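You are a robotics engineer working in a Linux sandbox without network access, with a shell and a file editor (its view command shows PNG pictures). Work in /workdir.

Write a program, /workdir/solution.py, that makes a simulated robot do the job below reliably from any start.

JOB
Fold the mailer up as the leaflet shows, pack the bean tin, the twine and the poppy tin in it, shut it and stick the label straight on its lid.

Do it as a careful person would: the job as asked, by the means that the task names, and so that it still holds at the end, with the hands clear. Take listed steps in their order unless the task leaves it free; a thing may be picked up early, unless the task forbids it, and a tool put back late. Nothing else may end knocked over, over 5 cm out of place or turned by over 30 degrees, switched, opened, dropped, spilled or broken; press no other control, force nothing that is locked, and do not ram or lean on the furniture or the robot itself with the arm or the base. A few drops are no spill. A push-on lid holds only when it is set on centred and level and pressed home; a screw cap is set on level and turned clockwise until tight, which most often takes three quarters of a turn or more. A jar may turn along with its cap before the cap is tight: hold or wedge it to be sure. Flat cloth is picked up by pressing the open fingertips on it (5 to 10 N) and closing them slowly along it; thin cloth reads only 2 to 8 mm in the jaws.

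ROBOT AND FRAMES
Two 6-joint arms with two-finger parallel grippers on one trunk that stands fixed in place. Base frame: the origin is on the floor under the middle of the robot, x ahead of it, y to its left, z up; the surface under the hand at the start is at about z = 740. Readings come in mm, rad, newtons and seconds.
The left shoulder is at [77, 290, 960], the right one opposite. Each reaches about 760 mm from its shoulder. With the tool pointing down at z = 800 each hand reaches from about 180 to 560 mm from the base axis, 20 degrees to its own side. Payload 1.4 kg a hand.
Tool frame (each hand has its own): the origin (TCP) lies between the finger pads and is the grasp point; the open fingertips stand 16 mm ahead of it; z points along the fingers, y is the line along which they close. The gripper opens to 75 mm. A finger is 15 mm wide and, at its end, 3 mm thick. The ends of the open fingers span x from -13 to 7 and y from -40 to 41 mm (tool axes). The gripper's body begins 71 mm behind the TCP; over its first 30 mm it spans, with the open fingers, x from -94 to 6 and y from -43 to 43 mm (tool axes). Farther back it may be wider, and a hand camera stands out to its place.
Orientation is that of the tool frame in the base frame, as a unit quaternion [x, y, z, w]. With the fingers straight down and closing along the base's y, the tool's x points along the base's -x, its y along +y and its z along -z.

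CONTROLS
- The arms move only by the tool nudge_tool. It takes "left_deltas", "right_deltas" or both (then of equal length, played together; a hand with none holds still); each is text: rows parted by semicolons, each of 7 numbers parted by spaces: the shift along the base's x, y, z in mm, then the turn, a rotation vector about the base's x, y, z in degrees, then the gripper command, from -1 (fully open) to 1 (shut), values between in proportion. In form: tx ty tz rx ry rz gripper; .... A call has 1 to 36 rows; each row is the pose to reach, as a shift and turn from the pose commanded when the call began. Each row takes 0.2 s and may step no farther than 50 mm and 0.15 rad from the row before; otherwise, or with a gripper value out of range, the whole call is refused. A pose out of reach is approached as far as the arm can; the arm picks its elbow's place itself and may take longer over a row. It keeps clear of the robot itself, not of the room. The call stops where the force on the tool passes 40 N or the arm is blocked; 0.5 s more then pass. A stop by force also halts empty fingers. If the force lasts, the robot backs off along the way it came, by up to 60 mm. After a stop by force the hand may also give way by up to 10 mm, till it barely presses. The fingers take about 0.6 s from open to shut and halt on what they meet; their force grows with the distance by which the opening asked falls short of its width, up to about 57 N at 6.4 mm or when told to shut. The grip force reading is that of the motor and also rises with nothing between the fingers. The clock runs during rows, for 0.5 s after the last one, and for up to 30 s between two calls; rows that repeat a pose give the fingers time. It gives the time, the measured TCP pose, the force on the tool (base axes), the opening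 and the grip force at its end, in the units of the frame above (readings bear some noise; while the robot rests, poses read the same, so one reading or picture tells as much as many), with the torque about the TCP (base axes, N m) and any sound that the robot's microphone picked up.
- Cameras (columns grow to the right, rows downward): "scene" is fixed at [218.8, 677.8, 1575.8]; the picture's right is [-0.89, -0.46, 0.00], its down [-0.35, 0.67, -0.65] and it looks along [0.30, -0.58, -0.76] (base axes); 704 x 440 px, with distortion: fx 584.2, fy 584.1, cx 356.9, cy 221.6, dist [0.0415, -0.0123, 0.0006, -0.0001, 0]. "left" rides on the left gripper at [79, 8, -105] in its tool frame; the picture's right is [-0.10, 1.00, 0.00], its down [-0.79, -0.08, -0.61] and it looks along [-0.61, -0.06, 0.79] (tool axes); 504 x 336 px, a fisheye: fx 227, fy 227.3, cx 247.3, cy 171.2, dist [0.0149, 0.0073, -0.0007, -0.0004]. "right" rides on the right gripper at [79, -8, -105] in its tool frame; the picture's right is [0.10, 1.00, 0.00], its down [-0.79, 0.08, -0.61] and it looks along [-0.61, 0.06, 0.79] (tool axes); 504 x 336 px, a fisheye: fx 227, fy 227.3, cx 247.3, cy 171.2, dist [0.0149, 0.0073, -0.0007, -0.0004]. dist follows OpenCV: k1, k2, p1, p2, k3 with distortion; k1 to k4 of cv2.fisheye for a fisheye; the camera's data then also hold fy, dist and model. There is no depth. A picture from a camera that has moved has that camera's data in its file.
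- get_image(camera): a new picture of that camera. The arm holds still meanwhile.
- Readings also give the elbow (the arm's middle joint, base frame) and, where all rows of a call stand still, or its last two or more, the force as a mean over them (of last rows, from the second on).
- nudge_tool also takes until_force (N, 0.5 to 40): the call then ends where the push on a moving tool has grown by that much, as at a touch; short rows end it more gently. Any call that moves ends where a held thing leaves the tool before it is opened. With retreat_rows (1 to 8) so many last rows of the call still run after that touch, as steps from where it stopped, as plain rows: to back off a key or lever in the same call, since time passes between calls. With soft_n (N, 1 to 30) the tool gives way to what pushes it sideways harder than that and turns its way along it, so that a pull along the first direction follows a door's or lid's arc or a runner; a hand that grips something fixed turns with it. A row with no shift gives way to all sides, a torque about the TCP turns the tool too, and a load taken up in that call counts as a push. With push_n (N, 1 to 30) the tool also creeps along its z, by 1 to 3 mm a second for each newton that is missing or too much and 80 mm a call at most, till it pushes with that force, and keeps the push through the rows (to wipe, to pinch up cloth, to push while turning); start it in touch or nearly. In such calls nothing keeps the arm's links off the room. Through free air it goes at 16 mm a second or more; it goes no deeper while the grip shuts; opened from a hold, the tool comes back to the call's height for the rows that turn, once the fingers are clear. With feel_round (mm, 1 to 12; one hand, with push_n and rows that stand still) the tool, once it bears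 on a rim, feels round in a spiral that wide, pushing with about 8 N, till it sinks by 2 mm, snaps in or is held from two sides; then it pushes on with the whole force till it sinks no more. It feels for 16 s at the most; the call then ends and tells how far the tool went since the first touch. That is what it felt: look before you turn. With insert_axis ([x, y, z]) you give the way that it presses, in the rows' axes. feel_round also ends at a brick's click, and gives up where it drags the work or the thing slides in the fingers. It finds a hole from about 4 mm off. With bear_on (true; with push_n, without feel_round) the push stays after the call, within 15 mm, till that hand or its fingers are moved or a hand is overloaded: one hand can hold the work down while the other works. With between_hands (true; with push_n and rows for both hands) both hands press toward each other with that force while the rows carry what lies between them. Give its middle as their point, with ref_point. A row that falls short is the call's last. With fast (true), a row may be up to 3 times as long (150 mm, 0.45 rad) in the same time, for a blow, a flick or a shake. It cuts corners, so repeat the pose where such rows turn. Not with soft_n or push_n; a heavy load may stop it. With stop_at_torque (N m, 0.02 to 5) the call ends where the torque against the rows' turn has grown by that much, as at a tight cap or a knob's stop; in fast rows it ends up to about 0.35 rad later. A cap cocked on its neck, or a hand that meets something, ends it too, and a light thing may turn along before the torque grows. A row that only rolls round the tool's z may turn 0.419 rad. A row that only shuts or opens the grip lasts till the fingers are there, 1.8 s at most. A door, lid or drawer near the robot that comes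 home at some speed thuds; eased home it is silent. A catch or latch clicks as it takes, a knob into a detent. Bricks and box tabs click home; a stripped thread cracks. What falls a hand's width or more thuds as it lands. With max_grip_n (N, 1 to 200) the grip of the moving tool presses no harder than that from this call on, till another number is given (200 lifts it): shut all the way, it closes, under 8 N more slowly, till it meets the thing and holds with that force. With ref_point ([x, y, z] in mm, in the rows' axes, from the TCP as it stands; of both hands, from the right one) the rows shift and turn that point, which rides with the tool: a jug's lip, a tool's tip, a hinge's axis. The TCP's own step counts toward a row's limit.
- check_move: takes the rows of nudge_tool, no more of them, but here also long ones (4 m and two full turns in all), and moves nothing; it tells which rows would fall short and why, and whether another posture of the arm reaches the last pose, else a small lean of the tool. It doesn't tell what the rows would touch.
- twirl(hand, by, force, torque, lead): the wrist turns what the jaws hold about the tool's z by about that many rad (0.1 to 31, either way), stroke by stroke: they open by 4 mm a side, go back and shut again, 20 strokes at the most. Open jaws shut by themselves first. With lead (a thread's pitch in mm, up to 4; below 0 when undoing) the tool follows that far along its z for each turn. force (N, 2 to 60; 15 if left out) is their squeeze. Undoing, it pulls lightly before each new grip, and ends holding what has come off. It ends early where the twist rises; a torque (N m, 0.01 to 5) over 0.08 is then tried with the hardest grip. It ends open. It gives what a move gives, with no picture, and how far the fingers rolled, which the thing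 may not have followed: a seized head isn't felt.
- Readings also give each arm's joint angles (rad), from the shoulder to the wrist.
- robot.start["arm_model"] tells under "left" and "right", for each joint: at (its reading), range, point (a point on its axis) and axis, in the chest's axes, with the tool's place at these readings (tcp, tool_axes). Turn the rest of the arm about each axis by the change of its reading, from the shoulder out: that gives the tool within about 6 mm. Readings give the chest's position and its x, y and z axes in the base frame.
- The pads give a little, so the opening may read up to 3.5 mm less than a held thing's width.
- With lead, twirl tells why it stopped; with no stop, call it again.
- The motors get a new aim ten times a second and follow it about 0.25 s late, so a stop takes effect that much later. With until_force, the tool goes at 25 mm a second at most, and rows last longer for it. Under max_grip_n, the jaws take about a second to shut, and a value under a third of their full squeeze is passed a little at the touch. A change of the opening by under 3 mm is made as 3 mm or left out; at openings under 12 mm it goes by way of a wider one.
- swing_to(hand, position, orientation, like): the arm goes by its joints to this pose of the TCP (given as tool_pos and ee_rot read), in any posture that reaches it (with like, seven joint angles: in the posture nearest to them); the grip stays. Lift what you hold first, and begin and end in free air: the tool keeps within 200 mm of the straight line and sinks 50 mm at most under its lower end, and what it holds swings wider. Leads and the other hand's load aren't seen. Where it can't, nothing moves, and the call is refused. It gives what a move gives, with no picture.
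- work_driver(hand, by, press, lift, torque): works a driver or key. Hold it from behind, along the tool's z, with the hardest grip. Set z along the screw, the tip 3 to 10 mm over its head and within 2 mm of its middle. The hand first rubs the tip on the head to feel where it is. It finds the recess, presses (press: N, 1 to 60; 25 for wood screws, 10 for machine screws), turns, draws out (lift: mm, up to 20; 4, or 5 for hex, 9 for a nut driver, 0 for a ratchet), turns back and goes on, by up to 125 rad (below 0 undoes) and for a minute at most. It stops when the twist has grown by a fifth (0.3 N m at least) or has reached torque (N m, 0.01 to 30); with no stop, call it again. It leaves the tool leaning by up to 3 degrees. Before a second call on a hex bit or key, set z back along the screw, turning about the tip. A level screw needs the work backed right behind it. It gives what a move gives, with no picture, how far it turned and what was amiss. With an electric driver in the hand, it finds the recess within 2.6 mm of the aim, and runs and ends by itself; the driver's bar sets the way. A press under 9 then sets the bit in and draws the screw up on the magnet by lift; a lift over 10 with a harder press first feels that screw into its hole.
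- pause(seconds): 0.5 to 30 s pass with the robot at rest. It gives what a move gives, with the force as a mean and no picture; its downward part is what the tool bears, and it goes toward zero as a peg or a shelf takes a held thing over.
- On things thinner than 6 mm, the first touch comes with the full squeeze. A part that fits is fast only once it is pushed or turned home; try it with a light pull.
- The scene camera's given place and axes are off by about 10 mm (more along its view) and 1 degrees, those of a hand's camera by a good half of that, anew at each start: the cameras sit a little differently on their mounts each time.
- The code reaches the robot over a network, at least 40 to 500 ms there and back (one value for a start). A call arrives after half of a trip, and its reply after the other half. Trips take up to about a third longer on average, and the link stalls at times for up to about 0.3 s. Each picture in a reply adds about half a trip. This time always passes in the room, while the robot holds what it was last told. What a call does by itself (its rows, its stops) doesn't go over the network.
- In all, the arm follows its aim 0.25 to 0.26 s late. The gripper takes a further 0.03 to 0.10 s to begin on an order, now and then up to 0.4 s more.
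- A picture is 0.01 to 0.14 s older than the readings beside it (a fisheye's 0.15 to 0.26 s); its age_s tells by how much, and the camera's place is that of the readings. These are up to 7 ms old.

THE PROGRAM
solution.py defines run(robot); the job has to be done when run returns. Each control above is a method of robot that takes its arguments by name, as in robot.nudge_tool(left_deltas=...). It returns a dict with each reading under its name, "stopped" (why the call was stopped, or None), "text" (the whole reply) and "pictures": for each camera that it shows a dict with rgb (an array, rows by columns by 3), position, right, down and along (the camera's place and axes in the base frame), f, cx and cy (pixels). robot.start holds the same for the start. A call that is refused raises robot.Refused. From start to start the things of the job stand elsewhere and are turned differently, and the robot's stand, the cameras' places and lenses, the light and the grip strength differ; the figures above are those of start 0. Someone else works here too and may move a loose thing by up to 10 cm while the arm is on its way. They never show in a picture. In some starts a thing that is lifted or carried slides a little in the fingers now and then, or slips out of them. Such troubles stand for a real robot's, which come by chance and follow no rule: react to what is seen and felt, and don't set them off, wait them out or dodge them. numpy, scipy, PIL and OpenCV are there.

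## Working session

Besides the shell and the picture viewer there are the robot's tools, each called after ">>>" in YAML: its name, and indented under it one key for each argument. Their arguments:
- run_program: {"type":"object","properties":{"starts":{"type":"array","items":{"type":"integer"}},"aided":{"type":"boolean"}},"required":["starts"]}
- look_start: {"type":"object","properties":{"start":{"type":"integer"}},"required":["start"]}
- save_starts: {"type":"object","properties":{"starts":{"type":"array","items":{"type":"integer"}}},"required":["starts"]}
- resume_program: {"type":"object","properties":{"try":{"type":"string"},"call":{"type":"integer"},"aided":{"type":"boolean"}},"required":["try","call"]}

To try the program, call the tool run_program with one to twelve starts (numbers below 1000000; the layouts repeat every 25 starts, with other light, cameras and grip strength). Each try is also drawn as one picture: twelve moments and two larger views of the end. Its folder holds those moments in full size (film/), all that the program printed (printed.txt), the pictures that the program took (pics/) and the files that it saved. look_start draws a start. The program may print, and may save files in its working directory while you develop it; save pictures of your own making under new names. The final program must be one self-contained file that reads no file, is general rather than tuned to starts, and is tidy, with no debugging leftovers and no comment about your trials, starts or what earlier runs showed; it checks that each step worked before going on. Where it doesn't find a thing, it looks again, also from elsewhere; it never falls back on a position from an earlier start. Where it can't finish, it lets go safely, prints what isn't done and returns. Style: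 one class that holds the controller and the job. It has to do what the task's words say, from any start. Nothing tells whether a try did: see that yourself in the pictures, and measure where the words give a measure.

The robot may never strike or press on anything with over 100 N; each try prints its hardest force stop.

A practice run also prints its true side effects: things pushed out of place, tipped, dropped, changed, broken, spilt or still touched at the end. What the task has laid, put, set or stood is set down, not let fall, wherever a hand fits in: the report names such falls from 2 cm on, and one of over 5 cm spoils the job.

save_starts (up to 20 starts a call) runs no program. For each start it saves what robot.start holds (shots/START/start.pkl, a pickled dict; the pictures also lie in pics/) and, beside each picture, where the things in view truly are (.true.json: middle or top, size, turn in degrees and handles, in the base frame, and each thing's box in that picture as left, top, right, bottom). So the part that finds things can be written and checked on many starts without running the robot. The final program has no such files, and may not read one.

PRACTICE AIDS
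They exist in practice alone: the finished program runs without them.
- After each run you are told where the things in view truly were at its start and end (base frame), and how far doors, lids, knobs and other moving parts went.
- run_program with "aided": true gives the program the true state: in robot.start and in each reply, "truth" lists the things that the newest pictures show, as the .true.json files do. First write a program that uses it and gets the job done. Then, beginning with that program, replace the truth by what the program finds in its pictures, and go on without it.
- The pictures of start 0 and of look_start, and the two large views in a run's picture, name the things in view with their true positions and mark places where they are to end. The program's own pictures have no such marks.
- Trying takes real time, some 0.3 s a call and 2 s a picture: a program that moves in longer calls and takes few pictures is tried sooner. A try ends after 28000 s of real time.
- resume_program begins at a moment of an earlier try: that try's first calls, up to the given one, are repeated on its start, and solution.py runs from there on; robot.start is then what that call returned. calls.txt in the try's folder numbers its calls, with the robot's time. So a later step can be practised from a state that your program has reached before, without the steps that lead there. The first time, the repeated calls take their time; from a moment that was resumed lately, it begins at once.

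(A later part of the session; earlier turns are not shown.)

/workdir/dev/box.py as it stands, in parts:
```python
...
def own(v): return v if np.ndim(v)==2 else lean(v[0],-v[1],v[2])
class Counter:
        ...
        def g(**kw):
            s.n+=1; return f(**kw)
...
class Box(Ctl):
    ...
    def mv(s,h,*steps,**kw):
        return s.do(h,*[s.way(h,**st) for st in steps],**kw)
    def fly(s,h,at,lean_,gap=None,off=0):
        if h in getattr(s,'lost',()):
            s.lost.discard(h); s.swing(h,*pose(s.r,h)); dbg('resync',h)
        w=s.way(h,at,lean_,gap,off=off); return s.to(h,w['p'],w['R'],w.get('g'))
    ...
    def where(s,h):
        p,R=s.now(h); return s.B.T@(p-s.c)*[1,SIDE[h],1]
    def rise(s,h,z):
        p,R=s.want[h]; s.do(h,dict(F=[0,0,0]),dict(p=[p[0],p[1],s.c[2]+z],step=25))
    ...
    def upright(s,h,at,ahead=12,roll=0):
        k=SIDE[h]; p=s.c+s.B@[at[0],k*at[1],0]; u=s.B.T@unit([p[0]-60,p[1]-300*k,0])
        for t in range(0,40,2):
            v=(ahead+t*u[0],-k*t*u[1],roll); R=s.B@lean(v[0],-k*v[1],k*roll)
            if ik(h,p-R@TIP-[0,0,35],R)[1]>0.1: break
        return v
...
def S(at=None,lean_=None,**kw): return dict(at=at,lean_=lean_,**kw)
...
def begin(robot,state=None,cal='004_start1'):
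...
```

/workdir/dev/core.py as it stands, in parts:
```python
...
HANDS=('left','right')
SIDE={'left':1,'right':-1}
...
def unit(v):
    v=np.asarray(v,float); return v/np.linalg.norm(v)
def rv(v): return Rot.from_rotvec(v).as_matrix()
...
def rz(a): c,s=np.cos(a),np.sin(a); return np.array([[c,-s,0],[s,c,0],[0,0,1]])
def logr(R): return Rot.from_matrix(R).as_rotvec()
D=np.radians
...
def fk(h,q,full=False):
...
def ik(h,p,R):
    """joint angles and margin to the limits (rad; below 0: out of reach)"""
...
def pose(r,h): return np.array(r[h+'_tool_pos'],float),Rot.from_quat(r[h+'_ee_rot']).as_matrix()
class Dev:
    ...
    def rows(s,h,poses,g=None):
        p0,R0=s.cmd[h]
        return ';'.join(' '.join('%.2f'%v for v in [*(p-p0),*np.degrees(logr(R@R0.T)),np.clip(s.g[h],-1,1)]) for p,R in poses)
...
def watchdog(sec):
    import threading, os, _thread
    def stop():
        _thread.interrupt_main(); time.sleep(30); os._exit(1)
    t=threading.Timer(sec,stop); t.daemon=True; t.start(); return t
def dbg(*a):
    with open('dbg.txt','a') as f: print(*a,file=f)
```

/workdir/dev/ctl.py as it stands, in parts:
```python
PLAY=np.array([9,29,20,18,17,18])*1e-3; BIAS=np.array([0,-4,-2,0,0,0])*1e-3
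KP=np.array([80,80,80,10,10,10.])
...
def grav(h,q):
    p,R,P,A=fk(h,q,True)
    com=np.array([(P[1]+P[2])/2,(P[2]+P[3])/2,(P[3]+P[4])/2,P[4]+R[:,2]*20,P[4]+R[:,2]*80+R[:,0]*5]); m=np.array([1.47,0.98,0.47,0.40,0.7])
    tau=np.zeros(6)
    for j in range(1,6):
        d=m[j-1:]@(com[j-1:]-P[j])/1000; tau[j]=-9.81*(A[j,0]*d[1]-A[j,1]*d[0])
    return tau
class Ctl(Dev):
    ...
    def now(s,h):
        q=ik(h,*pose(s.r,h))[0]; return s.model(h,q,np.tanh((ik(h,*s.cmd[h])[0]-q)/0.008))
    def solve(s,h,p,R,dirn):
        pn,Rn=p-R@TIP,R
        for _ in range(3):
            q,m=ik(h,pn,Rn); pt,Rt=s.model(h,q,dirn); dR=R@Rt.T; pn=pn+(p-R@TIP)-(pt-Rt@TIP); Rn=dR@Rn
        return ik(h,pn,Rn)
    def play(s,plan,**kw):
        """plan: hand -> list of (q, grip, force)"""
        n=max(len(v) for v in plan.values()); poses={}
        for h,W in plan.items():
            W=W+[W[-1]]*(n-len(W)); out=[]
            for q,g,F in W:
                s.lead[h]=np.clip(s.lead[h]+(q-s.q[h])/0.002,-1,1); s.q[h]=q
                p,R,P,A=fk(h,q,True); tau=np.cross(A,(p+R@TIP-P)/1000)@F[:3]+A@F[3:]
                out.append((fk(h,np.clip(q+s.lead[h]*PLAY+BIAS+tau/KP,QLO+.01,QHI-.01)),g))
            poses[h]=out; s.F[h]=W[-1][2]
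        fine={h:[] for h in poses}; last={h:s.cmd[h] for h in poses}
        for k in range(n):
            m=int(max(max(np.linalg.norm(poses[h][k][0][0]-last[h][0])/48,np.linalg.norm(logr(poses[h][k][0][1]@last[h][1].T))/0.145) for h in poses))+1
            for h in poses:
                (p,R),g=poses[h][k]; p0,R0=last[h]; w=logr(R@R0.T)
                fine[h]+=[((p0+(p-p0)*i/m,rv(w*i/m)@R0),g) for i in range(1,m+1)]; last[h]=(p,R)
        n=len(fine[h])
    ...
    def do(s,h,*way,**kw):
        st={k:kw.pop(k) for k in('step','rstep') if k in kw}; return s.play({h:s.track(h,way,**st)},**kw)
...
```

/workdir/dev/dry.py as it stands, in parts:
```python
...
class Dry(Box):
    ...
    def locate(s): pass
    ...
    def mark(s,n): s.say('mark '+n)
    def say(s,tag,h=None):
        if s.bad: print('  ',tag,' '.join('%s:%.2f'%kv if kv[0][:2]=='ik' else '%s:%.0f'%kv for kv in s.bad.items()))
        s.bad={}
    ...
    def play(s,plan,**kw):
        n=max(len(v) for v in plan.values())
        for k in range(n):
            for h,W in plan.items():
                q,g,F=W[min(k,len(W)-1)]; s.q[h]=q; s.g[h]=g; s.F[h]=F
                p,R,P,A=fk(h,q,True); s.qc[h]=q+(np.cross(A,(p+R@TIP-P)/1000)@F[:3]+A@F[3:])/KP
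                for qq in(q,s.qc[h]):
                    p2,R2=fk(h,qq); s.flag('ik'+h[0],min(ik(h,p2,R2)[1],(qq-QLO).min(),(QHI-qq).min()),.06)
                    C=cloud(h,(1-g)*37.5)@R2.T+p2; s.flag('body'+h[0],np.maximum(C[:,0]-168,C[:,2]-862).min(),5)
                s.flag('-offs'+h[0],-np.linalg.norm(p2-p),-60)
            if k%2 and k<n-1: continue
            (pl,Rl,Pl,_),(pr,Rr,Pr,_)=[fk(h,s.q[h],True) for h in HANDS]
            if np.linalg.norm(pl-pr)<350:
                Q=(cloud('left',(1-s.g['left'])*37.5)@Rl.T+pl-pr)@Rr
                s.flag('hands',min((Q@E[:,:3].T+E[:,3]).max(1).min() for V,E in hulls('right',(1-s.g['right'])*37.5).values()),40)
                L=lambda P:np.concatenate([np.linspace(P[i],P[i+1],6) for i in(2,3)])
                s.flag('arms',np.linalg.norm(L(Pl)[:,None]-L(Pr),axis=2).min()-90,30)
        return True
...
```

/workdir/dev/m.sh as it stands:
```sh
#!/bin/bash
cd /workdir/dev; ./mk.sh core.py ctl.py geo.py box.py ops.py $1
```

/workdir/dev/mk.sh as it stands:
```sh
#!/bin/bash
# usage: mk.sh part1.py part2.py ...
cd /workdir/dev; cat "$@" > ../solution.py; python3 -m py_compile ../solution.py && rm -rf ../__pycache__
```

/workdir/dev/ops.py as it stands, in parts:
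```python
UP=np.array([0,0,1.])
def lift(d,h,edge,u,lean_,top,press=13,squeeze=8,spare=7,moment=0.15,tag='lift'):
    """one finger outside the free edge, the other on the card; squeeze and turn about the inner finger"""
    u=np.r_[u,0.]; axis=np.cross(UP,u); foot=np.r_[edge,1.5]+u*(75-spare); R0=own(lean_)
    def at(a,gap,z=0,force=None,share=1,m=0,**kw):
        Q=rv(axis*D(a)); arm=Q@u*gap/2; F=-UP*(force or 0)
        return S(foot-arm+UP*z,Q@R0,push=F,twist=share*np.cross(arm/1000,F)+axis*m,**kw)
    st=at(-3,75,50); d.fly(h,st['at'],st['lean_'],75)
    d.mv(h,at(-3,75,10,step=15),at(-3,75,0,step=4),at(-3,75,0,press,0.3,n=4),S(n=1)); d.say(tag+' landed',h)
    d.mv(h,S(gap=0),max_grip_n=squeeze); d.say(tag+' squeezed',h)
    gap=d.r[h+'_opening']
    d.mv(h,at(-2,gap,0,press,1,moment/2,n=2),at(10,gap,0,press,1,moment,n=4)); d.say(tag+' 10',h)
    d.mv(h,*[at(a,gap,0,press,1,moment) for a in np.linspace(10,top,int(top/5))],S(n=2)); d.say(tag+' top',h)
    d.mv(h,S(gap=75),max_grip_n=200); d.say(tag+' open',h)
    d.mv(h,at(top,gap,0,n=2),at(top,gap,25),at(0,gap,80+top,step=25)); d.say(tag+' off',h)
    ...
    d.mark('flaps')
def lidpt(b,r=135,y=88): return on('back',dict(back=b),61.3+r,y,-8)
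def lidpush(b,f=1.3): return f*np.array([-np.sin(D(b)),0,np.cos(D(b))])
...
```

```bash
cd /workdir/dev
python3 - <<'E'
s=open('ops.py').read()
a=s.index('def lift'); b=s.index('def lidpt')
new='''def lift(d,h,edge,u,lean_,top,press=20,squeeze=16,spare=5,moment=0.15,tag='lift'):
    """one finger outside the free edge, the other on the card; squeeze and turn about the inner finger"""
    u=np.r_[u,0.]; axis=np.cross(UP,u); foot=np.r_[edge,1.5]+u*(75-spare); R0=own(lean_)
    def at(a,wide,z=0,force=0,share=1,m=0,**kw):
        Q=rv(axis*D(a)); arm=Q@u*wide/2; F=-force*unit(UP+0.3*(Q@-R0[:,2]))
        return S(foot-arm+UP*z,Q@R0,push=F,twist=share*np.cross(arm/1000,F)+axis*m,**kw)
    st=at(-2.3,75,40); d.fly(h,st['at'],st['lean_'],75)
    d.mv(h,at(-2.3,75,10,step=15),at(-2.3,75,-4,step=4),at(-2.3,75,-4,press/2,0,n=2),at(-2.3,75,-4,press,0.65,n=3),S(n=1)); d.say(tag+' landed',h)
    d.mv(h,S(gap=50,n=6),max_grip_n=squeeze); d.say(tag+' squeezed',h)
    gap=d.r[h+'_opening']
    d.mv(h,at(3,gap,-4,press,1,moment,n=3,gap=gap-6),*[at(a,gap,-4,press*(1-a/110),1,moment) for a in np.linspace(8,top,int(top/5))],S(n=2)); d.say(tag+' top',h)
    d.mv(h,S(gap=75),max_grip_n=200); d.say(tag+' open',h)
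    d.mv(h,at(top,gap,0,n=2),at(top,gap,25),at(0,gap,80+top,step=25)); d.say(tag+' off',h)
def flaps_up(d):
    lift(d,'right',(-134.3,30),(1,0),(0,20,-90),48,press=17,squeeze=14,tag='front'); d.locate()
    lift(d,'right',(0,249),(0,-1),(12,0,0),52,tag='rstrip'); d.locate()
    d.fly('right',(0,300,200),(0,0,0))
    lift(d,'left',(0,249),(0,-1),(12,0,0),52,tag='lstrip'); d.locate()
    d.fly('left',(0,300,200),(0,0,0))
    lift(d,'right',(131.5,122),(-1,0),(0,5,-90),62,spare=6,tag='back'); d.locate()
    d.mark('flaps')
'''
open('ops.py','w').write(s[:a]+new+s[b:])
s=open('dry.py').read()
s=s.replace("np.maximum(C[:,0]-168,C[:,2]-862).min(),5)","np.maximum(C[:,0]-168,C[:,2]-862).min(),40)").replace("-np.linalg.norm(p2-p),-60)","-np.linalg.norm(p2-p),-75)")
open('dry.py','w').write(s)
E
OMP_NUM_THREADS=1 python3 dry.py "flaps_up(d)" "[(372,-52),(390,-52),(390,20)]"; echo old;  OMP_NUM_THREADS=1 python3 dry.py "lift(d,'right',(-134.3,30),(1,0),(0,15,-90),10,press=20)" "[(372,-52)]"; grep -n "body" ../runs/016_start1/dbg.txt | cut -c1-250 | head
```

```text
box 372 -52
   front landed bodyr:10
   front squeezed bodyr:22
   front top bodyr:17
box 390 -52
   front landed bodyr:26
   front squeezed bodyr:38
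   front top bodyr:33
   front off ikr:0.05
box 390 20
   front landed bodyr:28
   front squeezed bodyr:40
   front top bodyr:35 ikr:0.06
   front open ikr:0.06
   front off ikr:-0.00
old
box 372 -52
   lift landed bodyr:8
   lift squeezed bodyr:20
   lift top bodyr:15
   lift open bodyr:31
2:-100 (0, 0, 0) right hand would fall short: row 14, 15, 16, 17, 18, 19, 20, 21, 22, 23, 24 (row 14: the arm would meet the robot's body; short by 4.0 mm and 0.0 rad; no clear posture reaches the last pose from here)
3:-100 (20, 0, 0) right hand would fall short: row 1, 2, 3, 4, 5, 6, 7, 8, 9, 10, 11, 12, 13, 14, 15, 16, 17, 18, 19, 20, 21, 22, 23, 24 (row 1: the arm would meet the robot's body; short by 9.0 mm and 0.0 rad; no clear posture reaches the last pos
4:-100 (40, 0, 0) right hand would fall short: row 1, 2, 3, 4, 5, 6, 7, 8, 9, 10, 11, 12, 13, 14, 15, 16, 17, 18, 19, 20, 21, 22, 23, 24 (row 1: the arm would meet the robot's body; short by 70.0 mm and 0.035 rad; no clear posture reaches the last 
5:-100 (25, 20, 90) right hand would fall short: row 5, 6, 7, 8, 9, 10, 11, 12, 13, 14, 15, 16, 17, 18, 19, 20, 21, 22, 23, 24 (row 5: the arm would meet the robot's body; short by 5.0 mm and 0.0 rad; no clear posture reaches the last pose from here)
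6:-100 (7, 0, 90) right hand would fall short: row 8, 9, 10, 11, 12, 13, 14, 15, 16, 17, 18, 19, 20, 21, 22, 23, 24 (row 8: the arm would meet the robot's body; short by 7.0 mm and 0.0 rad; no clear posture reaches the last pose from here)
7:0 (0, 0, 0) right hand would fall short: row 14, 15, 16, 17, 18, 19, 20, 21, 22, 23, 24 (row 14: the arm would meet the robot's body; short by 4.0 mm and 0.0 rad; no clear posture reaches the last pose from here)
8:0 (20, 0, 0) right hand would fall short: row 1, 2, 3, 4, 5, 6, 7, 8, 9, 10, 11, 12, 13, 14, 15, 16, 17, 18, 19, 20, 21, 22, 23, 24 (row 1: the arm would meet the robot's body; short by 10.0 mm and 0.0 rad; no clear posture reaches the last po
9:0 (40, 0, 0) right hand would fall short: row 1, 2, 3, 4, 5, 6, 7, 8, 9, 10, 11, 12, 13, 14, 15, 16, 17, 18, 19, 20, 21, 22, 23, 24 (row 1: the arm would meet the robot's body; short by 69.0 mm and 0.035 rad; no clear posture reaches the last 
10:0 (25, 20, 90) right hand would fall short: row 5, 6, 7, 8, 9, 10, 11, 12, 13, 14, 15, 16, 17, 18, 19, 20, 21, 22, 23, 24 (row 5: the arm would meet the robot's body; short by 5.0 mm and 0.0 rad; no clear posture reaches the last pose from here)
11:0 (7, 0, 90) right hand would fall short: row 8, 9, 10, 11, 12, 13, 14, 15, 16, 17, 18, 19, 20, 21, 22, 23, 24 (row 8: the arm would meet the robot's body; short by 7.0 mm and 0.0 rad; no clear posture reaches the last pose from here)
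```

```bash
cd /workdir/dev; python3 - <<'E'
s=open('ops.py').read()
new='''def drag(d,h,x,y,angle=0,at=(0,20),press=9):
    k=SIDE[h]; v=d.upright(h,at,6); d.fly(h,(*at,40),v,70); d.mv(h,S((*at,10),step=15),S((*at,-3),step=4),S(push=(0,0,-press),n=3))
    p,R=d.want[h]; B=rz(D(angle)); c=np.array([x,y,d.c[2]]); q=c+B@d.B.T@(p-d.c); F=unit(q-p+1e-9)*press*0.35-UP*press
    d.do(h,dict(F=F,n=2),dict(p=q,R=B@d.B.T@R,step=12),dict(F=-UP*press,n=2)); d.say('dragged',h)
    d.rise(h,50); d.locate()
'''
s=s.replace('def flaps_up(d):\n',new+'def flaps_up(d):\n')
open('ops.py','w').write(s)
E
cat > e6.py <<'E'
def run(robot):
    watchdog(900)
    d=begin(robot); d.fly('left',(0,300,200),(0,0,0))
    drag(d,'right',395,-30)
    flaps_up(d)
E
./m.sh e6.py
```

```text
(no output)
```

>>> run_program:
  starts: [1]
  aided: true

```text
start 1: the program ran to its end; ended at 91 s after 31 calls; force stops 1, the hardest at 41 N; side effects: none; picture: runs/021_start1/film.png
truly, at the start (base frame, mm): mailer middle [372.0, -52.0, 741.0], turned -90.0 degrees; bean tin middle [578.0, -306.0, 748.0], turned -135.0 degrees; mailer inside top [376.0, -52.0, 743.0], turned -90.0 degrees; twine middle [727.0, -370.0, 749.0], turned 165.0 degrees; poppy tin middle [491.0, -406.0, 748.0], turned 135.0 degrees; label middle [456.0, 309.0, 815.0], turned -59.0 degrees; mailer left front ear middle [276.0, 71.0, 741.0], turned to -0.0 degrees (shut 90.0, open 0.0); mailer front wall middle [275.0, -52.0, 741.0], turned to 0.0 degrees (shut 90.0, open 0.0); mailer left outer wall middle [373.0, 83.0, 741.0], turned to 0.0 degrees (shut 90.0, open 0.0); mailer left wall top middle [373.0, 123.0, 741.0], turned to 0.0 degrees (shut 90.0, open 0.0); mailer left inner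 wall middle [373.0, 162.0, 741.0], turned to 0.0 degrees (shut 90.0, open 0.0); mailer left back ear middle [469.0, 70.0, 741.0], turned to 0.0 degrees (shut 90.0, open 0.0); mailer right front ear middle [275.0, -175.0, 741.0], turned to -0.0 degrees (shut 90.0, open 0.0); mailer back wall middle [470.0, -53.0, 741.0], turned to -0.0 degrees (shut 90.0, open 0.0); mailer right outer wall middle [372.0, -187.0, 741.0], turned to 0.0 degrees (shut 90.0, open 0.0); mailer right wall top middle [372.0, -227.0, 741.0], turned to 0.0 degrees (shut 90.0, open 0.0)
truly, at the end (base frame, mm): mailer middle [363.0, -43.0, 741.0], turned -89.0 degrees; bean tin middle [578.0, -306.0, 748.0], turned -135.0 degrees; mailer inside top [367.0, -43.0, 743.0], turned -89.0 degrees; poppy tin middle [491.0, -406.0, 748.0], turned 135.0 degrees; label middle [456.0, 309.0, 815.0], turned -59.0 degrees; mailer right back ear middle [463.0, -164.0, 742.0], turned to 0.0 degrees (shut 90.0, open 0.0); mailer right outer wall middle [366.0, -178.0, 741.0], turned to -0.0 degrees (shut 90.0, open 0.0); mailer right lid wing middle [561.0, -153.0, 742.0], turned to 0.5 degrees (shut 90.0, open 0.0); mailer right inner wall middle [368.0, -254.0, 757.0], turned to 25.6 degrees (shut 90.0, open 0.0); mailer right wall top middle [367.0, -218.0, 742.0], turned to 0.3 degrees (shut 90.0, open 0.0); mailer back wall middle [462.0, -41.0, 742.0], turned to 0.2 degrees (shut 90.0, open 0.0); mailer left inner wall middle [359.0, 168.0, 756.0], turned to 24.8 degrees (shut 90.0, open 0.0); mailer lid middle [558.0, -39.0, 742.0], turned to -0.3 degrees (shut 90.0, open 0.0); label feeder middle [488.0, 328.0, 777.0], turned -59.0 degrees; mailer left wall top middle [359.0, 132.0, 742.0], turned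 to -0.4 degrees (shut 90.0, open 0.0); mailer right front ear middle [270.0, -168.0, 742.0], turned to 0.1 degrees (shut 90.0, open 0.0)
truly, parts that move: mailer left front ear turns from 90 (shut) to 0 (open) degrees: -0 at the start, -0 to -0 on the way, 0 at the end; mailer front wall turns from 90 (shut) to 0 (open) degrees: 0 at the start, 0 to 0.1 on the way, 0.1 at the end; mailer left outer wall turns from 90 (shut) to 0 (open) degrees: 0 at the start, 0 to 0 on the way, 0 at the end; mailer left wall top turns from 90 (shut) to 0 (open) degrees: 0 at the start, -0.4 to 0.6 on the way, -0.4 at the end; mailer left inner wall turns from 90 (shut) to 0 (open) degrees: 0 at the start, 0 to 55.9 on the way, 24.8 at the end; mailer left back ear turns from 90 (shut) to 0 (open) degrees: 0 at the start, 0 to 0 on the way, 0 at the end; mailer right front ear turns from 90 (shut) to 0 (open) degrees: -0 at the start, -0 to 0.1 on the way, 0.1 at the end; mailer back wall turns from 90 (shut) to 0 (open) degrees: -0 at the start, -0 to 0.2 on the way, 0.2 at the end
```

```bash
cd /workdir; cat $(ls -d runs/* | tail -1)/dbg.txt | cut -c1-200 | head -60
```

```text
   box [372.  -52.  741.5] 0.0 tilt 0
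4 12s dragged r at [7. 2. 1.] err [-16.   4.   4.] F [-6. -5. 13.] op 70  (383, -42, 741, -1, 0)
   box [383.  -42.  741.5] -1.0 tilt 0
7 21s front landed r at [-112.   36.   -2.] err [-10.   6.   2.] F [-6. -5. 32.] op 75  (383, -42, 742, -1, 0)
8 23s front squeezed r at [-105.   36.   -2.] err [-4.  6.  2.] F [-3. -5. 30.] op 61  (383, -42, 742, -1, 0)
   >> 9 ['stopped in row 8 (right hand): the force on the tool passed its limit at 41 N (the readings are from after the stop); the commanded pose is now the measured one']
9 26s front top r at [-99.  33.  12.] err [ 0. -0.  0.] F [6. 3. 2.] op 58  (383, -42, 742, -1, 0)
10 28s front open r at [-95.  32.  32.] err [ 4. -0. 19.] F [-3. -2. 10.] op 74  (383, -42, 742, -1, 0)
11 31s front off r at [-99.  30. 133.] err [-4.  0.  3.] F [6. 2. 1.] op 75  (385, -42, 742, -1, 0)
   box [385.  -42.  741.5] -1.0 tilt 0
13 39s rstrip landed r at [-10. 221.  -4.] err [-10.   5.   0.] F [-2. -3. 31.] op 75  (385, -42, 742, -1, 0)
14 41s rstrip squeezed r at [ -9. 216.  -4.] err [-9. -0. -0.] F [-2. -2. 31.] op 64  (385, -42, 742, -1, 0)
15 45s rstrip top r at [ -2. 202.  30.] err [-2.  3.  7.] F [-4. -2. 16.] op 64 Rinnerwall=57 (371, -47, 742, 4, 0)
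16 46s rstrip open r at [ -1. 202.  32.] err [-1.  3.  9.] F [-2. -1. 14.] op 74 Rinnerwall=26 (371, -48, 742, 4, 0)
17 50s rstrip off r at [  1. 217. 134.] err [1. 6. 0.] F [7. 3. 0.] op 75 Rinnerwall=26 (371, -48, 742, 4, 0)
   box [371.  -48.  741.5] 4.0 tilt 0
20 58s lstrip landed l at [-14. 225.  -7.] err [-14.   8.  -3.] F [-1. -1. 30.] op 75 Rinnerwall=26 (371, -48, 742, 4, 0)
21 60s lstrip squeezed l at [-14. 221.  -7.] err [-14.   5.  -3.] F [-2. -2. 29.] op 64 Rinnerwall=26 (371, -46, 742, 4, 0)
22 64s lstrip top l at [ -5. 203.  29.] err [-5.  4.  7.] F [-5.  5. 14.] op 64 Linnerwall=56 Rinnerwall=26 (363, -44, 742, 1, 0)
23 65s lstrip open l at [ -5. 203.  30.] err [-5.  5.  8.] F [ 0. -1. 14.] op 74 Linnerwall=25 Rinnerwall=26 (363, -43, 742, 1, 0)
24 69s lstrip off l at [ -1. 215. 133.] err [-1.  4. -0.] F [ 5. -4.  2.] op 75 Linnerwall=25 Rinnerwall=26 (363, -43, 742, 1, 0)
   box [363.  -43.  741.5] 1.0 tilt 0
27 78s back landed r at [ 98. 121.  -3.] err [-2. -1.  1.] F [-0. -2. 28.] op 75 Rinnerwall=26 Linnerwall=25 (363, -43, 742, 1, 0)
28 80s back squeezed r at [ 96. 121.  -3.] err [-4. -1.  1.] F [-2. -2. 27.] op 71 Rinnerwall=26 Linnerwall=25 (363, -43, 742, 1, 0)
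29 85s back top r at [ 77. 121.  32.] err [-2. -1.  3.] F [-3.  1. 13.] op 64 Rinnerwall=26 Linnerwall=25 (364, -43, 742, 2, 0)
30 86s back open r at [ 79. 120.  37.] err [-0. -2.  8.] F [-3.  1. 15.] op 74 Rinnerwall=26 Linnerwall=25 (364, -43, 742, 2, 0)
31 91s back off r at [ 99. 123. 141.] err [ 2.  1. -2.] F [-11.  -4.  -2.] op 75 Rinnerwall=26 Linnerwall=25 (363, -43, 741, 1, 0)
   box [363.  -43.  741.5] 1.0 tilt 0
MARK flaps call 31
```

```bash
cd /workdir/dev; OMP_NUM_THREADS=1 python3 - <<'E'
from core import *
exec(open('ctl.py').read())
for run in('004_start1','004_start8'):
  M=pickle.load(open(f'/workdir/runs/{run}/moves.pkl','rb'))
  for h in HANDS:
    m=[x for x in M if x[0]==h]; qc=np.array([x[1] for x in m]); qm=np.array([x[2] for x in m]); dq=np.diff(qm,axis=0); e=(qc-qm)[1:]*1e3
    tau=np.array([grav(h,q) for q in qm[1:]])
    print(run,h,len(m))
    for j in range(6):
        out=''
        for sg in(1,-1):
            for lo,hi in((0.004,0.03),(0.03,9)):
                k=(sg*dq[:,j]>lo)&(sg*dq[:,j]<hi); out+=' | %+d %s n%2d %6.1f +-%.1f'%(sg,'sm' if lo<.01 else 'lg',k.sum(),e[k,j].mean(),e[k,j].std())
        k=np.abs(dq[:,j])>0.004; s=np.sign(dq[k,j]); A=np.c_[s,s*np.abs(tau[k,j]),1+0*s,tau[k,j]]; c=np.linalg.lstsq(A,e[k,j],rcond=None)[0]
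        print(j,out,' fit',c,'res %.1f'%(e[k,j]-A@c).std(),'tau %.1f..%.1f'%(tau[:,j].min(),tau[:,j].max()))
E
```

```text
004_start1 left 59
0  | +1 sm n11    8.9 +-3.9 | +1 lg n12    6.9 +-3.8 | -1 sm n11   -6.8 +-3.9 | -1 lg n16   -3.9 +-5.0  fit [6.5 0.  1.4 0. ] res 4.4 tau 0.0..0.0
1  | +1 sm n 6    6.3 +-19.0 | +1 lg n13   23.0 +-8.2 | -1 sm n 4  -31.3 +-3.8 | -1 lg n12  -30.0 +-8.0  fit [-11.7   3.5  -9.8   0.1] res 10.9 tau 7.1..12.9
2  | +1 sm n10   13.2 +-7.8 | +1 lg n14   12.3 +-9.3 | -1 sm n 7  -20.0 +-12.6 | -1 lg n15  -13.9 +-11.1  fit [ 82.7 -13.5 -59.1  11.3] res 9.8 tau 4.3..5.4
3  | +1 sm n13   14.5 +-7.2 | +1 lg n14   12.5 +-5.8 | -1 sm n10  -14.3 +-7.7 | -1 lg n11  -14.3 +-7.2  fit [12.4  4.7  1.  -6.7] res 6.7 tau -0.2..0.9
4  | +1 sm n10   16.7 +-2.0 | +1 lg n12   18.4 +-4.0 | -1 sm n11  -14.2 +-5.9 | -1 lg n14  -18.7 +-4.4  fit [ 15.2   8.9   0.4 -13.3] res 3.6 tau -0.4..0.3
5  | +1 sm n 8   18.0 +-2.0 | +1 lg n12   20.0 +-3.2 | -1 sm n 9  -10.9 +-10.8 | -1 lg n18  -18.9 +-5.2  fit [ 17.3  69.2   1.3 -81.3] res 6.6 tau -0.0..0.0
004_start1 right 59
0  | +1 sm n13    6.0 +-2.6 | +1 lg n16    3.7 +-3.0 | -1 sm n 8   -8.5 +-0.9 | -1 lg n15   -3.2 +-2.9  fit [ 4.9  0.  -0.2  0. ] res 3.2 tau 0.0..0.0
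1  | +1 sm n 6   19.8 +-2.5 | +1 lg n11   19.5 +-5.2 | -1 sm n 7  -25.6 +-16.3 | -1 lg n15  -27.9 +-4.0  fit [ 9.   1.6  3.1 -0.9] res 7.5 tau 6.4..12.0
2  | +1 sm n 6   15.3 +-4.7 | +1 lg n12   13.1 +-5.9 | -1 sm n12  -11.8 +-9.7 | -1 lg n15  -16.7 +-5.5  fit [  7.8   1.4 -18.7   3.9] res 7.0 tau 3.4..5.4
3  | +1 sm n13   12.8 +-5.9 | +1 lg n15   13.7 +-6.4 | -1 sm n11  -12.1 +-8.6 | -1 lg n13  -15.8 +-5.2  fit [10.3 15.1  0.5  0.3] res 6.2 tau -0.3..0.7
4  | +1 sm n 7   15.3 +-2.3 | +1 lg n14   18.6 +-5.1 | -1 sm n 8  -15.8 +-3.0 | -1 lg n16  -17.3 +-4.0  fit [ 15.    2.8   0.1 -17.9] res 2.9 tau -0.4..0.3
5  | +1 sm n12   15.2 +-5.2 | +1 lg n16   19.6 +-3.4 | -1 sm n 8  -17.3 +-3.3 | -1 lg n11  -21.5 +-3.1  fit [ 18.2  55.6  -0.8 -64.7] res 4.4 tau -0.0..0.0Traceback (most recent call last):
  File "<stdin>", line 4, in <module>
FileNotFoundError: [Errno 2] No such file or directory: '/workdir/runs/004_start8/moves.pkl'
```

```bash
cd /workdir/dev; python3 - <<'E'
s=open('ctl.py').read()
s=s.replace("np.clip(q+s.lead[h]*PLAY+BIAS+tau/KP,","np.clip(q+s.slack(h)+tau/KP,")
s=s.replace("s.n=0\n","s.n=0; s.band={h:np.array([BIAS-PLAY,BIAS+PLAY]) for h in HANDS}\n",1)
s=s.replace("    def play(s,plan,**kw):","""    def slack(s,h):
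        lo,hi=s.band[h]; return (lo+hi)/2+s.lead[h]*(hi-lo)/2
    def settle(s,h,tol=1.2,tries=3):
        out=[]
        for k in range(tries+1):
            p,R=s.now(h); e=np.linalg.norm(p-s.want[h][0]); a=np.linalg.norm(logr(R@s.want[h][1].T)); out.append('%.1f/%.1f'%(e,np.degrees(a)))
            if e<tol and a<0.015 or k==tries: break
            q=s.solve(h,*s.want[h],s.lead[h])[0]; miss=q-ik(h,*pose(s.r,h))[0]
            for j in np.flatnonzero(np.abs(miss)>0.0015):
                if miss[j]*s.lead[h][j]>0.9*abs(miss[j]):
                    i=int(miss[j]>0); s.band[h][i,j]=np.clip(s.band[h][i,j]+miss[j],*sorted((2*i-1)*PLAY[j]*np.array([0.2,1.7])+BIAS[j]))
                elif miss[j]*s.lead[h][j]<-0.9*abs(miss[j]):
                    i=int(miss[j]<0); s.band[h][i,j]+=0.5*miss[j]
                s.lead[h][j]=np.sign(miss[j])
            s.q[h]=q; s.play({h:[(q,s.g[h],s.F[h])]*2})
        return out
    def play(s,plan,**kw):""")
open('ctl.py','w').write(s)
E
cat > e10.py <<'E'
def run(robot):
    watchdog(500)
    d=begin(robot); d.fly('left',(0,300,200),(0,0,0)); rng=np.random.default_rng(0)
    for h in('right','left'):
        for at,v in(((-100,30),(0,20,-90)),((0,215),(12,0,0)),((98,122),(0,5,-90)),((150,130),(15,50,0)),((-20,60),(10,10,0)),((-60,-30),(20,20,-90))):
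            d.fly(h,(*at,70),v,40); d.mv(h,S((*at,35),step=15),S((*at,25),step=4)); dbg(h,at,d.settle(h,0.8,4),np.round(d.band[h]*1e3).astype(int).tolist())
            d.mv(h,S((*at,15),step=4)); dbg('    then',d.settle(h,0.8,0)); d.rise(h,80)
        d.fly(h,(0,300,200),(0,0,0))
E
./m.sh e10.py
```

```text
(no output)
```

>>> run_program:
  starts: [1]
  aided: true

```text
start 1: the program ran to its end; ended at 188 s after 98 calls; force stops 0; side effects: none; picture: runs/022_start1/film.png
truly, at the start (base frame, mm): mailer middle [372.0, -52.0, 741.0], turned -90.0 degrees; bean tin middle [578.0, -306.0, 748.0], turned -135.0 degrees; mailer inside top [376.0, -52.0, 743.0], turned -90.0 degrees; twine middle [727.0, -370.0, 749.0], turned 165.0 degrees; poppy tin middle [491.0, -406.0, 748.0], turned 135.0 degrees; label middle [456.0, 309.0, 815.0], turned -59.0 degrees; mailer left front ear middle [276.0, 71.0, 741.0], turned to -0.0 degrees (shut 90.0, open 0.0); mailer front wall middle [275.0, -52.0, 741.0], turned to 0.0 degrees (shut 90.0, open 0.0); mailer left outer wall middle [373.0, 83.0, 741.0], turned to 0.0 degrees (shut 90.0, open 0.0); mailer left wall top middle [373.0, 123.0, 741.0], turned to 0.0 degrees (shut 90.0, open 0.0); mailer left inner wall middle [373.0, 162.0, 741.0], turned to 0.0 degrees (shut 90.0, open 0.0); mailer left back ear middle [469.0, 70.0, 741.0], turned to 0.0 degrees (shut 90.0, open 0.0); mailer right front ear middle [275.0, -175.0, 741.0], turned to -0.0 degrees (shut 90.0, open 0.0); mailer back wall middle [470.0, -53.0, 741.0], turned to -0.0 degrees (shut 90.0, open 0.0); mailer right outer wall middle [372.0, -187.0, 741.0], turned to 0.0 degrees (shut 90.0, open 0.0); mailer right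 wall top middle [372.0, -227.0, 741.0], turned to 0.0 degrees (shut 90.0, open 0.0)
truly, at the end (base frame, mm): mailer middle [372.0, -52.0, 742.0], turned -90.0 degrees; bean tin middle [578.0, -306.0, 748.0], turned -135.0 degrees; mailer inside top [376.0, -52.0, 743.0], turned -90.0 degrees; twine middle [727.0, -370.0, 749.0], turned 165.0 degrees; poppy tin middle [491.0, -406.0, 748.0], turned 135.0 degrees; label middle [456.0, 309.0, 815.0], turned -59.0 degrees; mailer right inner wall middle [372.0, -266.0, 742.0], turned to 0.0 degrees (shut 90.0, open 0.0); label feeder middle [488.0, 328.0, 777.0], turned -59.0 degrees; mailer left inner wall middle [373.0, 162.0, 742.0], turned to 0.0 degrees (shut 90.0, open 0.0); mailer right wall top middle [372.0, -227.0, 742.0], turned to 0.0 degrees (shut 90.0, open 0.0); mailer left wall top middle [373.0, 123.0, 742.0], turned to 0.0 degrees (shut 90.0, open 0.0); mailer right outer wall middle [372.0, -187.0, 742.0], turned to -0.0 degrees (shut 90.0, open 0.0); mailer left outer wall middle [373.0, 83.0, 742.0], turned to -0.0 degrees (shut 90.0, open 0.0); mailer right front ear middle [275.0, -175.0, 741.0], turned to 0.0 degrees (shut 90.0, open 0.0); mailer left front ear middle [276.0, 71.0, 742.0], turned to 0.0 degrees (shut 90.0, open 0.0); mailer right back ear middle [469.0, -175.0, 741.0], turned to -0.0 degrees (shut 90.0, open 0.0)
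truly, parts that move: mailer left front ear turns from 90 (shut) to 0 (open) degrees: -0 at the start, -0 to -0 on the way, 0 at the end; mailer front wall turns from 90 (shut) to 0 (open) degrees: 0 at the start, 0 to 0 on the way, -0 at the end; mailer left outer wall turns from 90 (shut) to 0 (open) degrees: 0 at the start, 0 to 0 on the way, -0 at the end; mailer left wall top turns from 90 (shut) to 0 (open) degrees: 0 at the start, 0 to 0 on the way, 0 at the end; mailer left inner wall turns from 90 (shut) to 0 (open) degrees: 0 at the start, 0 to 0 on the way, 0 at the end; mailer left back ear turns from 90 (shut) to 0 (open) degrees: 0 at the start, 0 to 0 on the way, 0 at the end; mailer right front ear turns from 90 (shut) to 0 (open) degrees: -0 at the start, -0 to -0 on the way, 0 at the end; mailer back wall turns from 90 (shut) to 0 (open) degrees: -0 at the start, -0 to -0 on the way, 0 at the end
```

```bash
cd /workdir; cat $(ls -d runs/* | tail -1)/dbg.txt | cut -c1-200 | head -60
```

```text
   box [372.  -52.  741.5] 0.0 tilt 0
right (-100, 30) ['8.4/1.4', '7.3/1.4', '5.4/0.7', '2.1/1.0', '3.9/0.6'] [[-9, -27, -17, -12, -13, -14], [4, 17, 8, 14, 13, 12]]
    then ['0.8/0.3']
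right (0, 215) ['2.6/0.3', '1.1/0.3', '1.4/0.1', '1.2/0.2', '2.1/0.1'] [[-12, -29, -17, -21, -13, -14], [7, 23, 15, 13, 13, 12]]
    then ['2.2/0.3']
right (98, 122) ['1.4/0.5', '1.3/0.1', '2.1/0.4', '2.2/0.3', '2.4/0.5'] [[-12, -32, -18, -13, -13, -11], [7, 24, 16, 13, 13, 9]]
    then ['3.4/0.4']
right (150, 130) ['4.3/0.6', '4.6/0.6', '2.9/0.4', '2.1/0.2', '1.7/0.1'] [[-11, -34, -24, -10, -19, -11], [9, 28, 10, 14, 13, 9]]
    then ['4.0/0.3']
right (-20, 60) ['5.4/0.9', '2.6/0.4', '3.7/0.4', '1.8/0.6', '3.0/0.7'] [[-12, -31, -24, -16, -14, -10], [9, 23, 15, 14, 11, 5]]
    then ['3.3/0.5']
right (-60, -30) ['4.1/0.6', '2.8/0.6', '4.0/0.8', '2.8/0.4', '4.5/0.9'] [[-8, -27, -27, -25, -11, -11], [13, 26, 15, 20, 10, 5]]
    then ['6.0/0.8']
left (-100, 30) ['5.2/0.8', '3.0/0.5', '0.9/0.6', '3.6/0.7', '3.5/0.6'] [[-9, -34, -21, -13, -17, -12], [9, 20, 9, 23, 19, 17]]
    then ['1.7/0.4']
left (0, 215) ['1.1/0.8', '1.8/0.4', '2.0/0.3', '2.8/0.5', '3.0/0.3'] [[-9, -31, -21, -16, -15, -14], [9, 24, 15, 21, 15, 11]]
    then ['2.0/0.4']
left (98, 122) ['2.0/0.4', '4.4/0.7', '6.4/1.1', '0.4/0.3'] [[-11, -39, -15, -13, -13, -11], [8, 25, 11, 17, 14, 9]]
    then ['0.7/0.2']
left (150, 130) ['3.4/0.5', '2.8/0.3', '3.4/0.5', '2.7/0.4', '3.1/0.4'] [[-14, -38, -15, -17, -18, -11], [10, 29, 11, 18, 14, 13]]
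    then ['5.0/0.8']
left (-20, 60) ['5.5/0.6', '2.4/0.7', '1.3/0.6', '4.2/0.6', '1.8/0.5'] [[-12, -36, -29, -13, -19, -13], [10, 28, 10, 30, 12, 9]]
    then ['3.1/0.4']
left (-60, -30) ['3.2/0.8', '3.9/0.3', '5.5/0.6', '2.0/0.5', '2.4/0.5'] [[-12, -35, -27, -13, -17, -9], [13, 26, 12, 25, 13, 5]]
    then ['3.7/0.4']
```

```bash
cd /workdir/dev; cat > e10.py <<'E'
def shake(d,h,amps,rep,bias):
    q=d.solve(h,*d.want[h],np.zeros(6))[0]; P=[]
    for k,a in enumerate(list(amps)+[0]): P+=[fk(h,q+bias+(-1)**k*a*PLAY*[1,1,-1,-1,1,1])]*rep
    d.r=d.robot.nudge_tool(**{h+'_deltas':d.rows(h,P)}); d.cmd[h]=P[-1]; d.lead[h]*=0; d.q[h]=q
    e=q-ik(h,*pose(d.r,h))[0]; return e,'%s %.1fmm'%(np.round(e*1e3).astype(int),np.linalg.norm(fk(h,q)[0]-pose(d.r,h)[0]))
def run(robot):
    watchdog(500)
    d=begin(robot); d.fly('left',(0,300,200),(0,0,0))
    for h in('right','left'):
        for at,v in(((-100,30),(0,20,-90)),((0,215),(12,0,0)),((98,122),(0,5,-90)),((150,130),(15,50,0))):
            for amps,rep in((np.linspace(1.8,0.5,12),1),(np.linspace(1.3,0.5,9),2)):
                d.fly(h,(*at,90),v,40); d.mv(h,S((*at,35),step=15)); e,t=shake(d,h,amps,rep,BIAS); e2,t2=shake(d,h,amps,rep,BIAS+e)
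                dbg(h[0],at,rep,t,t2)
            d.rise(h,80)
        d.fly(h,(0,300,200),(0,0,0))
E
./m.sh e10.py
```

```text
(no output)
```

>>> run_program:
  starts: [1]
  aided: true

```text
start 1: the program ran to its end; ended at 229 s after 75 calls; force stops 0; side effects: none; picture: runs/023_start1/film.png
truly, at the start (base frame, mm): mailer middle [372.0, -52.0, 741.0], turned -90.0 degrees; bean tin middle [578.0, -306.0, 748.0], turned -135.0 degrees; mailer inside top [376.0, -52.0, 743.0], turned -90.0 degrees; twine middle [727.0, -370.0, 749.0], turned 165.0 degrees; poppy tin middle [491.0, -406.0, 748.0], turned 135.0 degrees; label middle [456.0, 309.0, 815.0], turned -59.0 degrees; mailer left front ear middle [276.0, 71.0, 741.0], turned to -0.0 degrees (shut 90.0, open 0.0); mailer front wall middle [275.0, -52.0, 741.0], turned to 0.0 degrees (shut 90.0, open 0.0); mailer left outer wall middle [373.0, 83.0, 741.0], turned to 0.0 degrees (shut 90.0, open 0.0); mailer left wall top middle [373.0, 123.0, 741.0], turned to 0.0 degrees (shut 90.0, open 0.0); mailer left inner wall middle [373.0, 162.0, 741.0], turned to 0.0 degrees (shut 90.0, open 0.0); mailer left back ear middle [469.0, 70.0, 741.0], turned to 0.0 degrees (shut 90.0, open 0.0); mailer right front ear middle [275.0, -175.0, 741.0], turned to -0.0 degrees (shut 90.0, open 0.0); mailer back wall middle [470.0, -53.0, 741.0], turned to -0.0 degrees (shut 90.0, open 0.0); mailer right outer wall middle [372.0, -187.0, 741.0], turned to 0.0 degrees (shut 90.0, open 0.0); mailer right wall top middle [372.0, -227.0, 741.0], turned to 0.0 degrees (shut 90.0, open 0.0)
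truly, at the end (base frame, mm): mailer middle [372.0, -52.0, 741.0], turned -90.0 degrees; bean tin middle [578.0, -306.0, 748.0], turned -135.0 degrees; mailer inside top [376.0, -52.0, 743.0], turned -90.0 degrees; twine middle [727.0, -370.0, 749.0], turned 165.0 degrees; poppy tin middle [491.0, -406.0, 748.0], turned 135.0 degrees; label middle [456.0, 309.0, 815.0], turned -59.0 degrees; mailer right inner wall middle [372.0, -266.0, 741.0], turned to 0.0 degrees (shut 90.0, open 0.0); label feeder middle [488.0, 328.0, 777.0], turned -59.0 degrees; mailer left inner wall middle [373.0, 162.0, 741.0], turned to 0.0 degrees (shut 90.0, open 0.0); mailer right wall top middle [372.0, -227.0, 741.0], turned to 0.0 degrees (shut 90.0, open 0.0); mailer left wall top middle [373.0, 123.0, 741.0], turned to 0.0 degrees (shut 90.0, open 0.0); mailer right outer wall middle [372.0, -187.0, 741.0], turned to 0.0 degrees (shut 90.0, open 0.0); mailer left outer wall middle [373.0, 83.0, 741.0], turned to 0.0 degrees (shut 90.0, open 0.0); mailer right front ear middle [275.0, -175.0, 741.0], turned to -0.0 degrees (shut 90.0, open 0.0); mailer left front ear middle [276.0, 71.0, 741.0], turned to -0.0 degrees (shut 90.0, open 0.0); mailer left back ear middle [469.0, 70.0, 741.0], turned to 0.0 degrees (shut 90.0, open 0.0)
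truly, parts that move: mailer left front ear turns from 90 (shut) to 0 (open) degrees: -0 at the start, -0 to -0 on the way, -0 at the end; mailer front wall turns from 90 (shut) to 0 (open) degrees: 0 at the start, 0 to 0 on the way, 0 at the end; mailer left outer wall turns from 90 (shut) to 0 (open) degrees: 0 at the start, 0 to 0 on the way, 0 at the end; mailer left wall top turns from 90 (shut) to 0 (open) degrees: 0 at the start, 0 to 0 on the way, 0 at the end; mailer left inner wall turns from 90 (shut) to 0 (open) degrees: 0 at the start, 0 to 0 on the way, 0 at the end; mailer left back ear turns from 90 (shut) to 0 (open) degrees: 0 at the start, 0 to 0 on the way, 0 at the end; mailer right front ear turns from 90 (shut) to 0 (open) degrees: -0 at the start, -0 to -0 on the way, -0 at the end; mailer back wall turns from 90 (shut) to 0 (open) degrees: -0 at the start, -0 to -0 on the way, -0 at the end
```

```bash
cd /workdir; cat $(ls -d runs/* | tail -1)/dbg.txt | cut -c1-200 | head -60
```

```text
   box [372.  -52.  741.5] 0.0 tilt 0
r (-100, 30) 1 [-1 -9 -1  4 -1 -2] 2.7mm [ 0  5 -2 -3 -2 -1] 1.2mm
r (-100, 30) 2 [-6 -7  0  8 -4 -8] 2.4mm [ 2  2  5 -5  1  1] 2.1mm
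r (0, 215) 1 [  0 -11   1   5  -3  -4] 3.1mm [-2  4 -2  1 -2 -3] 0.9mm
r (0, 215) 2 [ 2  2 -6  3  0  2] 1.8mm [-3 -9  6 -3 -1 -1] 1.6mm
r (98, 122) 1 [-2 -7 -3  6  3  0] 4.1mm [-1 -3 -5  2 -1 -1] 3.2mm
r (98, 122) 2 [ -1   1 -10   2  -1   2] 3.3mm [-2  2  3  2 -1 -1] 2.3mm
r (150, 130) 1 [ 2 -4 -2 -2 -5 -1] 3.0mm [-2 -3  0  1 -5  1] 2.0mm
r (150, 130) 2 [ -1   2 -18   8  -3   3] 5.5mm [ 1 -2 18 -9 -3  3] 4.9mm
l (-100, 30) 1 [-2 -5 -7  2  1  2] 4.8mm [ 1 -2  5  5 -1  1] 3.2mm
l (-100, 30) 2 [ 0  0 -1 -3  1  0] 1.1mm [ 2 -2  2 -3  1  1] 0.8mm
l (0, 215) 1 [  2   1 -12   9  -4  -3] 3.1mm [ 6  0 -2  4  5  3] 1.5mm
l (0, 215) 2 [ 0  0 -9  2  2  1] 3.7mm [ 0  3  4  0 -1  0] 2.8mm
l (98, 122) 1 [ 1 -6  2 -2  5  2] 2.6mm [-1 -6 -2 -5 -2 -3] 4.4mm
l (98, 122) 2 [  0  -3 -12   1   0  -2] 5.8mm [-3  0 11 -2  0  2] 4.4mm
l (150, 130) 1 [ 1 -5  2  1 -1 -8] 1.4mm [ 1 -3 -7  5 -2 -6] 3.6mm
l (150, 130) 2 [ 0  0  3  3 -3  0] 1.8mm [ -1  -1 -14   6  -2  -6] 5.3mm
```

```bash
cd /workdir/dev
python3 - <<'E'
s=open('ctl.py').read()
a=s.index('    def settle'); b=s.index('    def play')
s=s[:a]+'''    def anchor(s,h,turn=False):
        p,R=s.now(h); R=R if turn else s.want[h][1]; s.want[h]=(p,R); s.q[h]=s.solve(h,p,R,s.lead[h])[0]
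'''+s[b:]
open('ctl.py','w').write(s)
s=open('ops.py').read()
a=s.index('def lift'); b=s.index('def drag')
new='''def lift(d,h,edge,u,lean_,top,length,press=18,squeeze=16,spare=7,moment=0.15,tag='lift'):
    """one finger outside the free edge, the other on the card; squeeze and turn about the crease"""
    u=np.r_[u,0.]; edge=np.r_[edge,0.]; axis=np.cross(UP,u); R0=own(lean_); turn=lambda a:rv(axis*D(a))
    def load(a,arm,force,m=0):
        F=-force*unit(UP-0.3*turn(a)@R0[:,2]); return dict(push=F,twist=np.cross(turn(a)@u*arm/1000,F)+axis*m)
    def say(t):
        y=d.B.T@d.now(h)[1][:,1]*[1,SIDE[h],1]; a=-np.degrees(np.arcsin(y[2]*np.sign(y@u))); d.say('%s %s tilt %.1f gf %.0f'%(tag,t,a,d.r[h+'_grip_force']),h); return a
    p=edge+u*(37.5-spare); d.fly(h,p+UP*45,turn(-4.5)@R0,75)
    d.mv(h,S(p+UP*22,step=10),S(p+UP*12,step=4)); say('over'); p=p-(d.where(h)-p)*[1,1,0]
    d.mv(h,S(p-UP*3,step=3)); say('touch'); d.anchor(h)
    clear=37.5-(d.where(h)-edge)@u
    d.mv(h,S(**load(0,0,press/2),n=2),S(**load(0,22,press),n=3),S(gap=75-clear-4,n=5),max_grip_n=25); a0=say('closed %.0f'%clear)
    gap=d.r[h+'_opening']; d.anchor(h,True); arm=max(gap,length)-gap/2; foot=d.where(h)+turn(a0)@u*arm
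    at=lambda a,**kw:S(foot-turn(a)@u*arm,turn(a)@R0,**load(a,arm,press*(1-a/110),moment),**kw)
    d.mv(h,S(foot-turn(a0)@u*arm,turn(a0)@R0,**load(a0,arm*0.8,press),n=2),S(gap=gap-7,n=3),at(3,n=3),*[at(a) for a in np.linspace(8,top,int(top/5))],S(n=2),max_grip_n=squeeze); say('top')
    d.mv(h,S(gap=75),max_grip_n=200)
    d.mv(h,S(push=(0,0,0),n=2),S(foot-turn(top)@u*arm+UP*25),S(foot-u*arm+UP*110,R0,step=25)); say('off')
'''
s=s[:a]+new+s[b:]
a=s.index('def flaps_up'); b=s.index('def lidpt')
s=s[:a]+'''def flaps_up(d):
    lift(d,'right',(-134.3,30),(1,0),(0,20,-90),48,73,tag='front'); d.locate()
    lift(d,'right',(0,249),(0,-1),(10,0,0),50,70.5,tag='rstrip'); d.locate()
    d.fly('right',(0,300,200),(0,0,0))
    lift(d,'left',(0,249),(0,-1),(10,0,0),50,70.5,tag='lstrip'); d.locate()
    d.fly('left',(0,300,200),(0,0,0))
    lift(d,'right',(131.5,122),(-1,0),(0,5,-90),62,70,spare=6,tag='back'); d.locate()
    d.mark('flaps')
'''+s[b:]
open('ops.py','w').write(s)
E
sed -i 's/drag(d,.right.,395,-30)/drag(d,"right",405,-30)/' e6.py; ./m.sh e6.py
```

```text
(no output)
```

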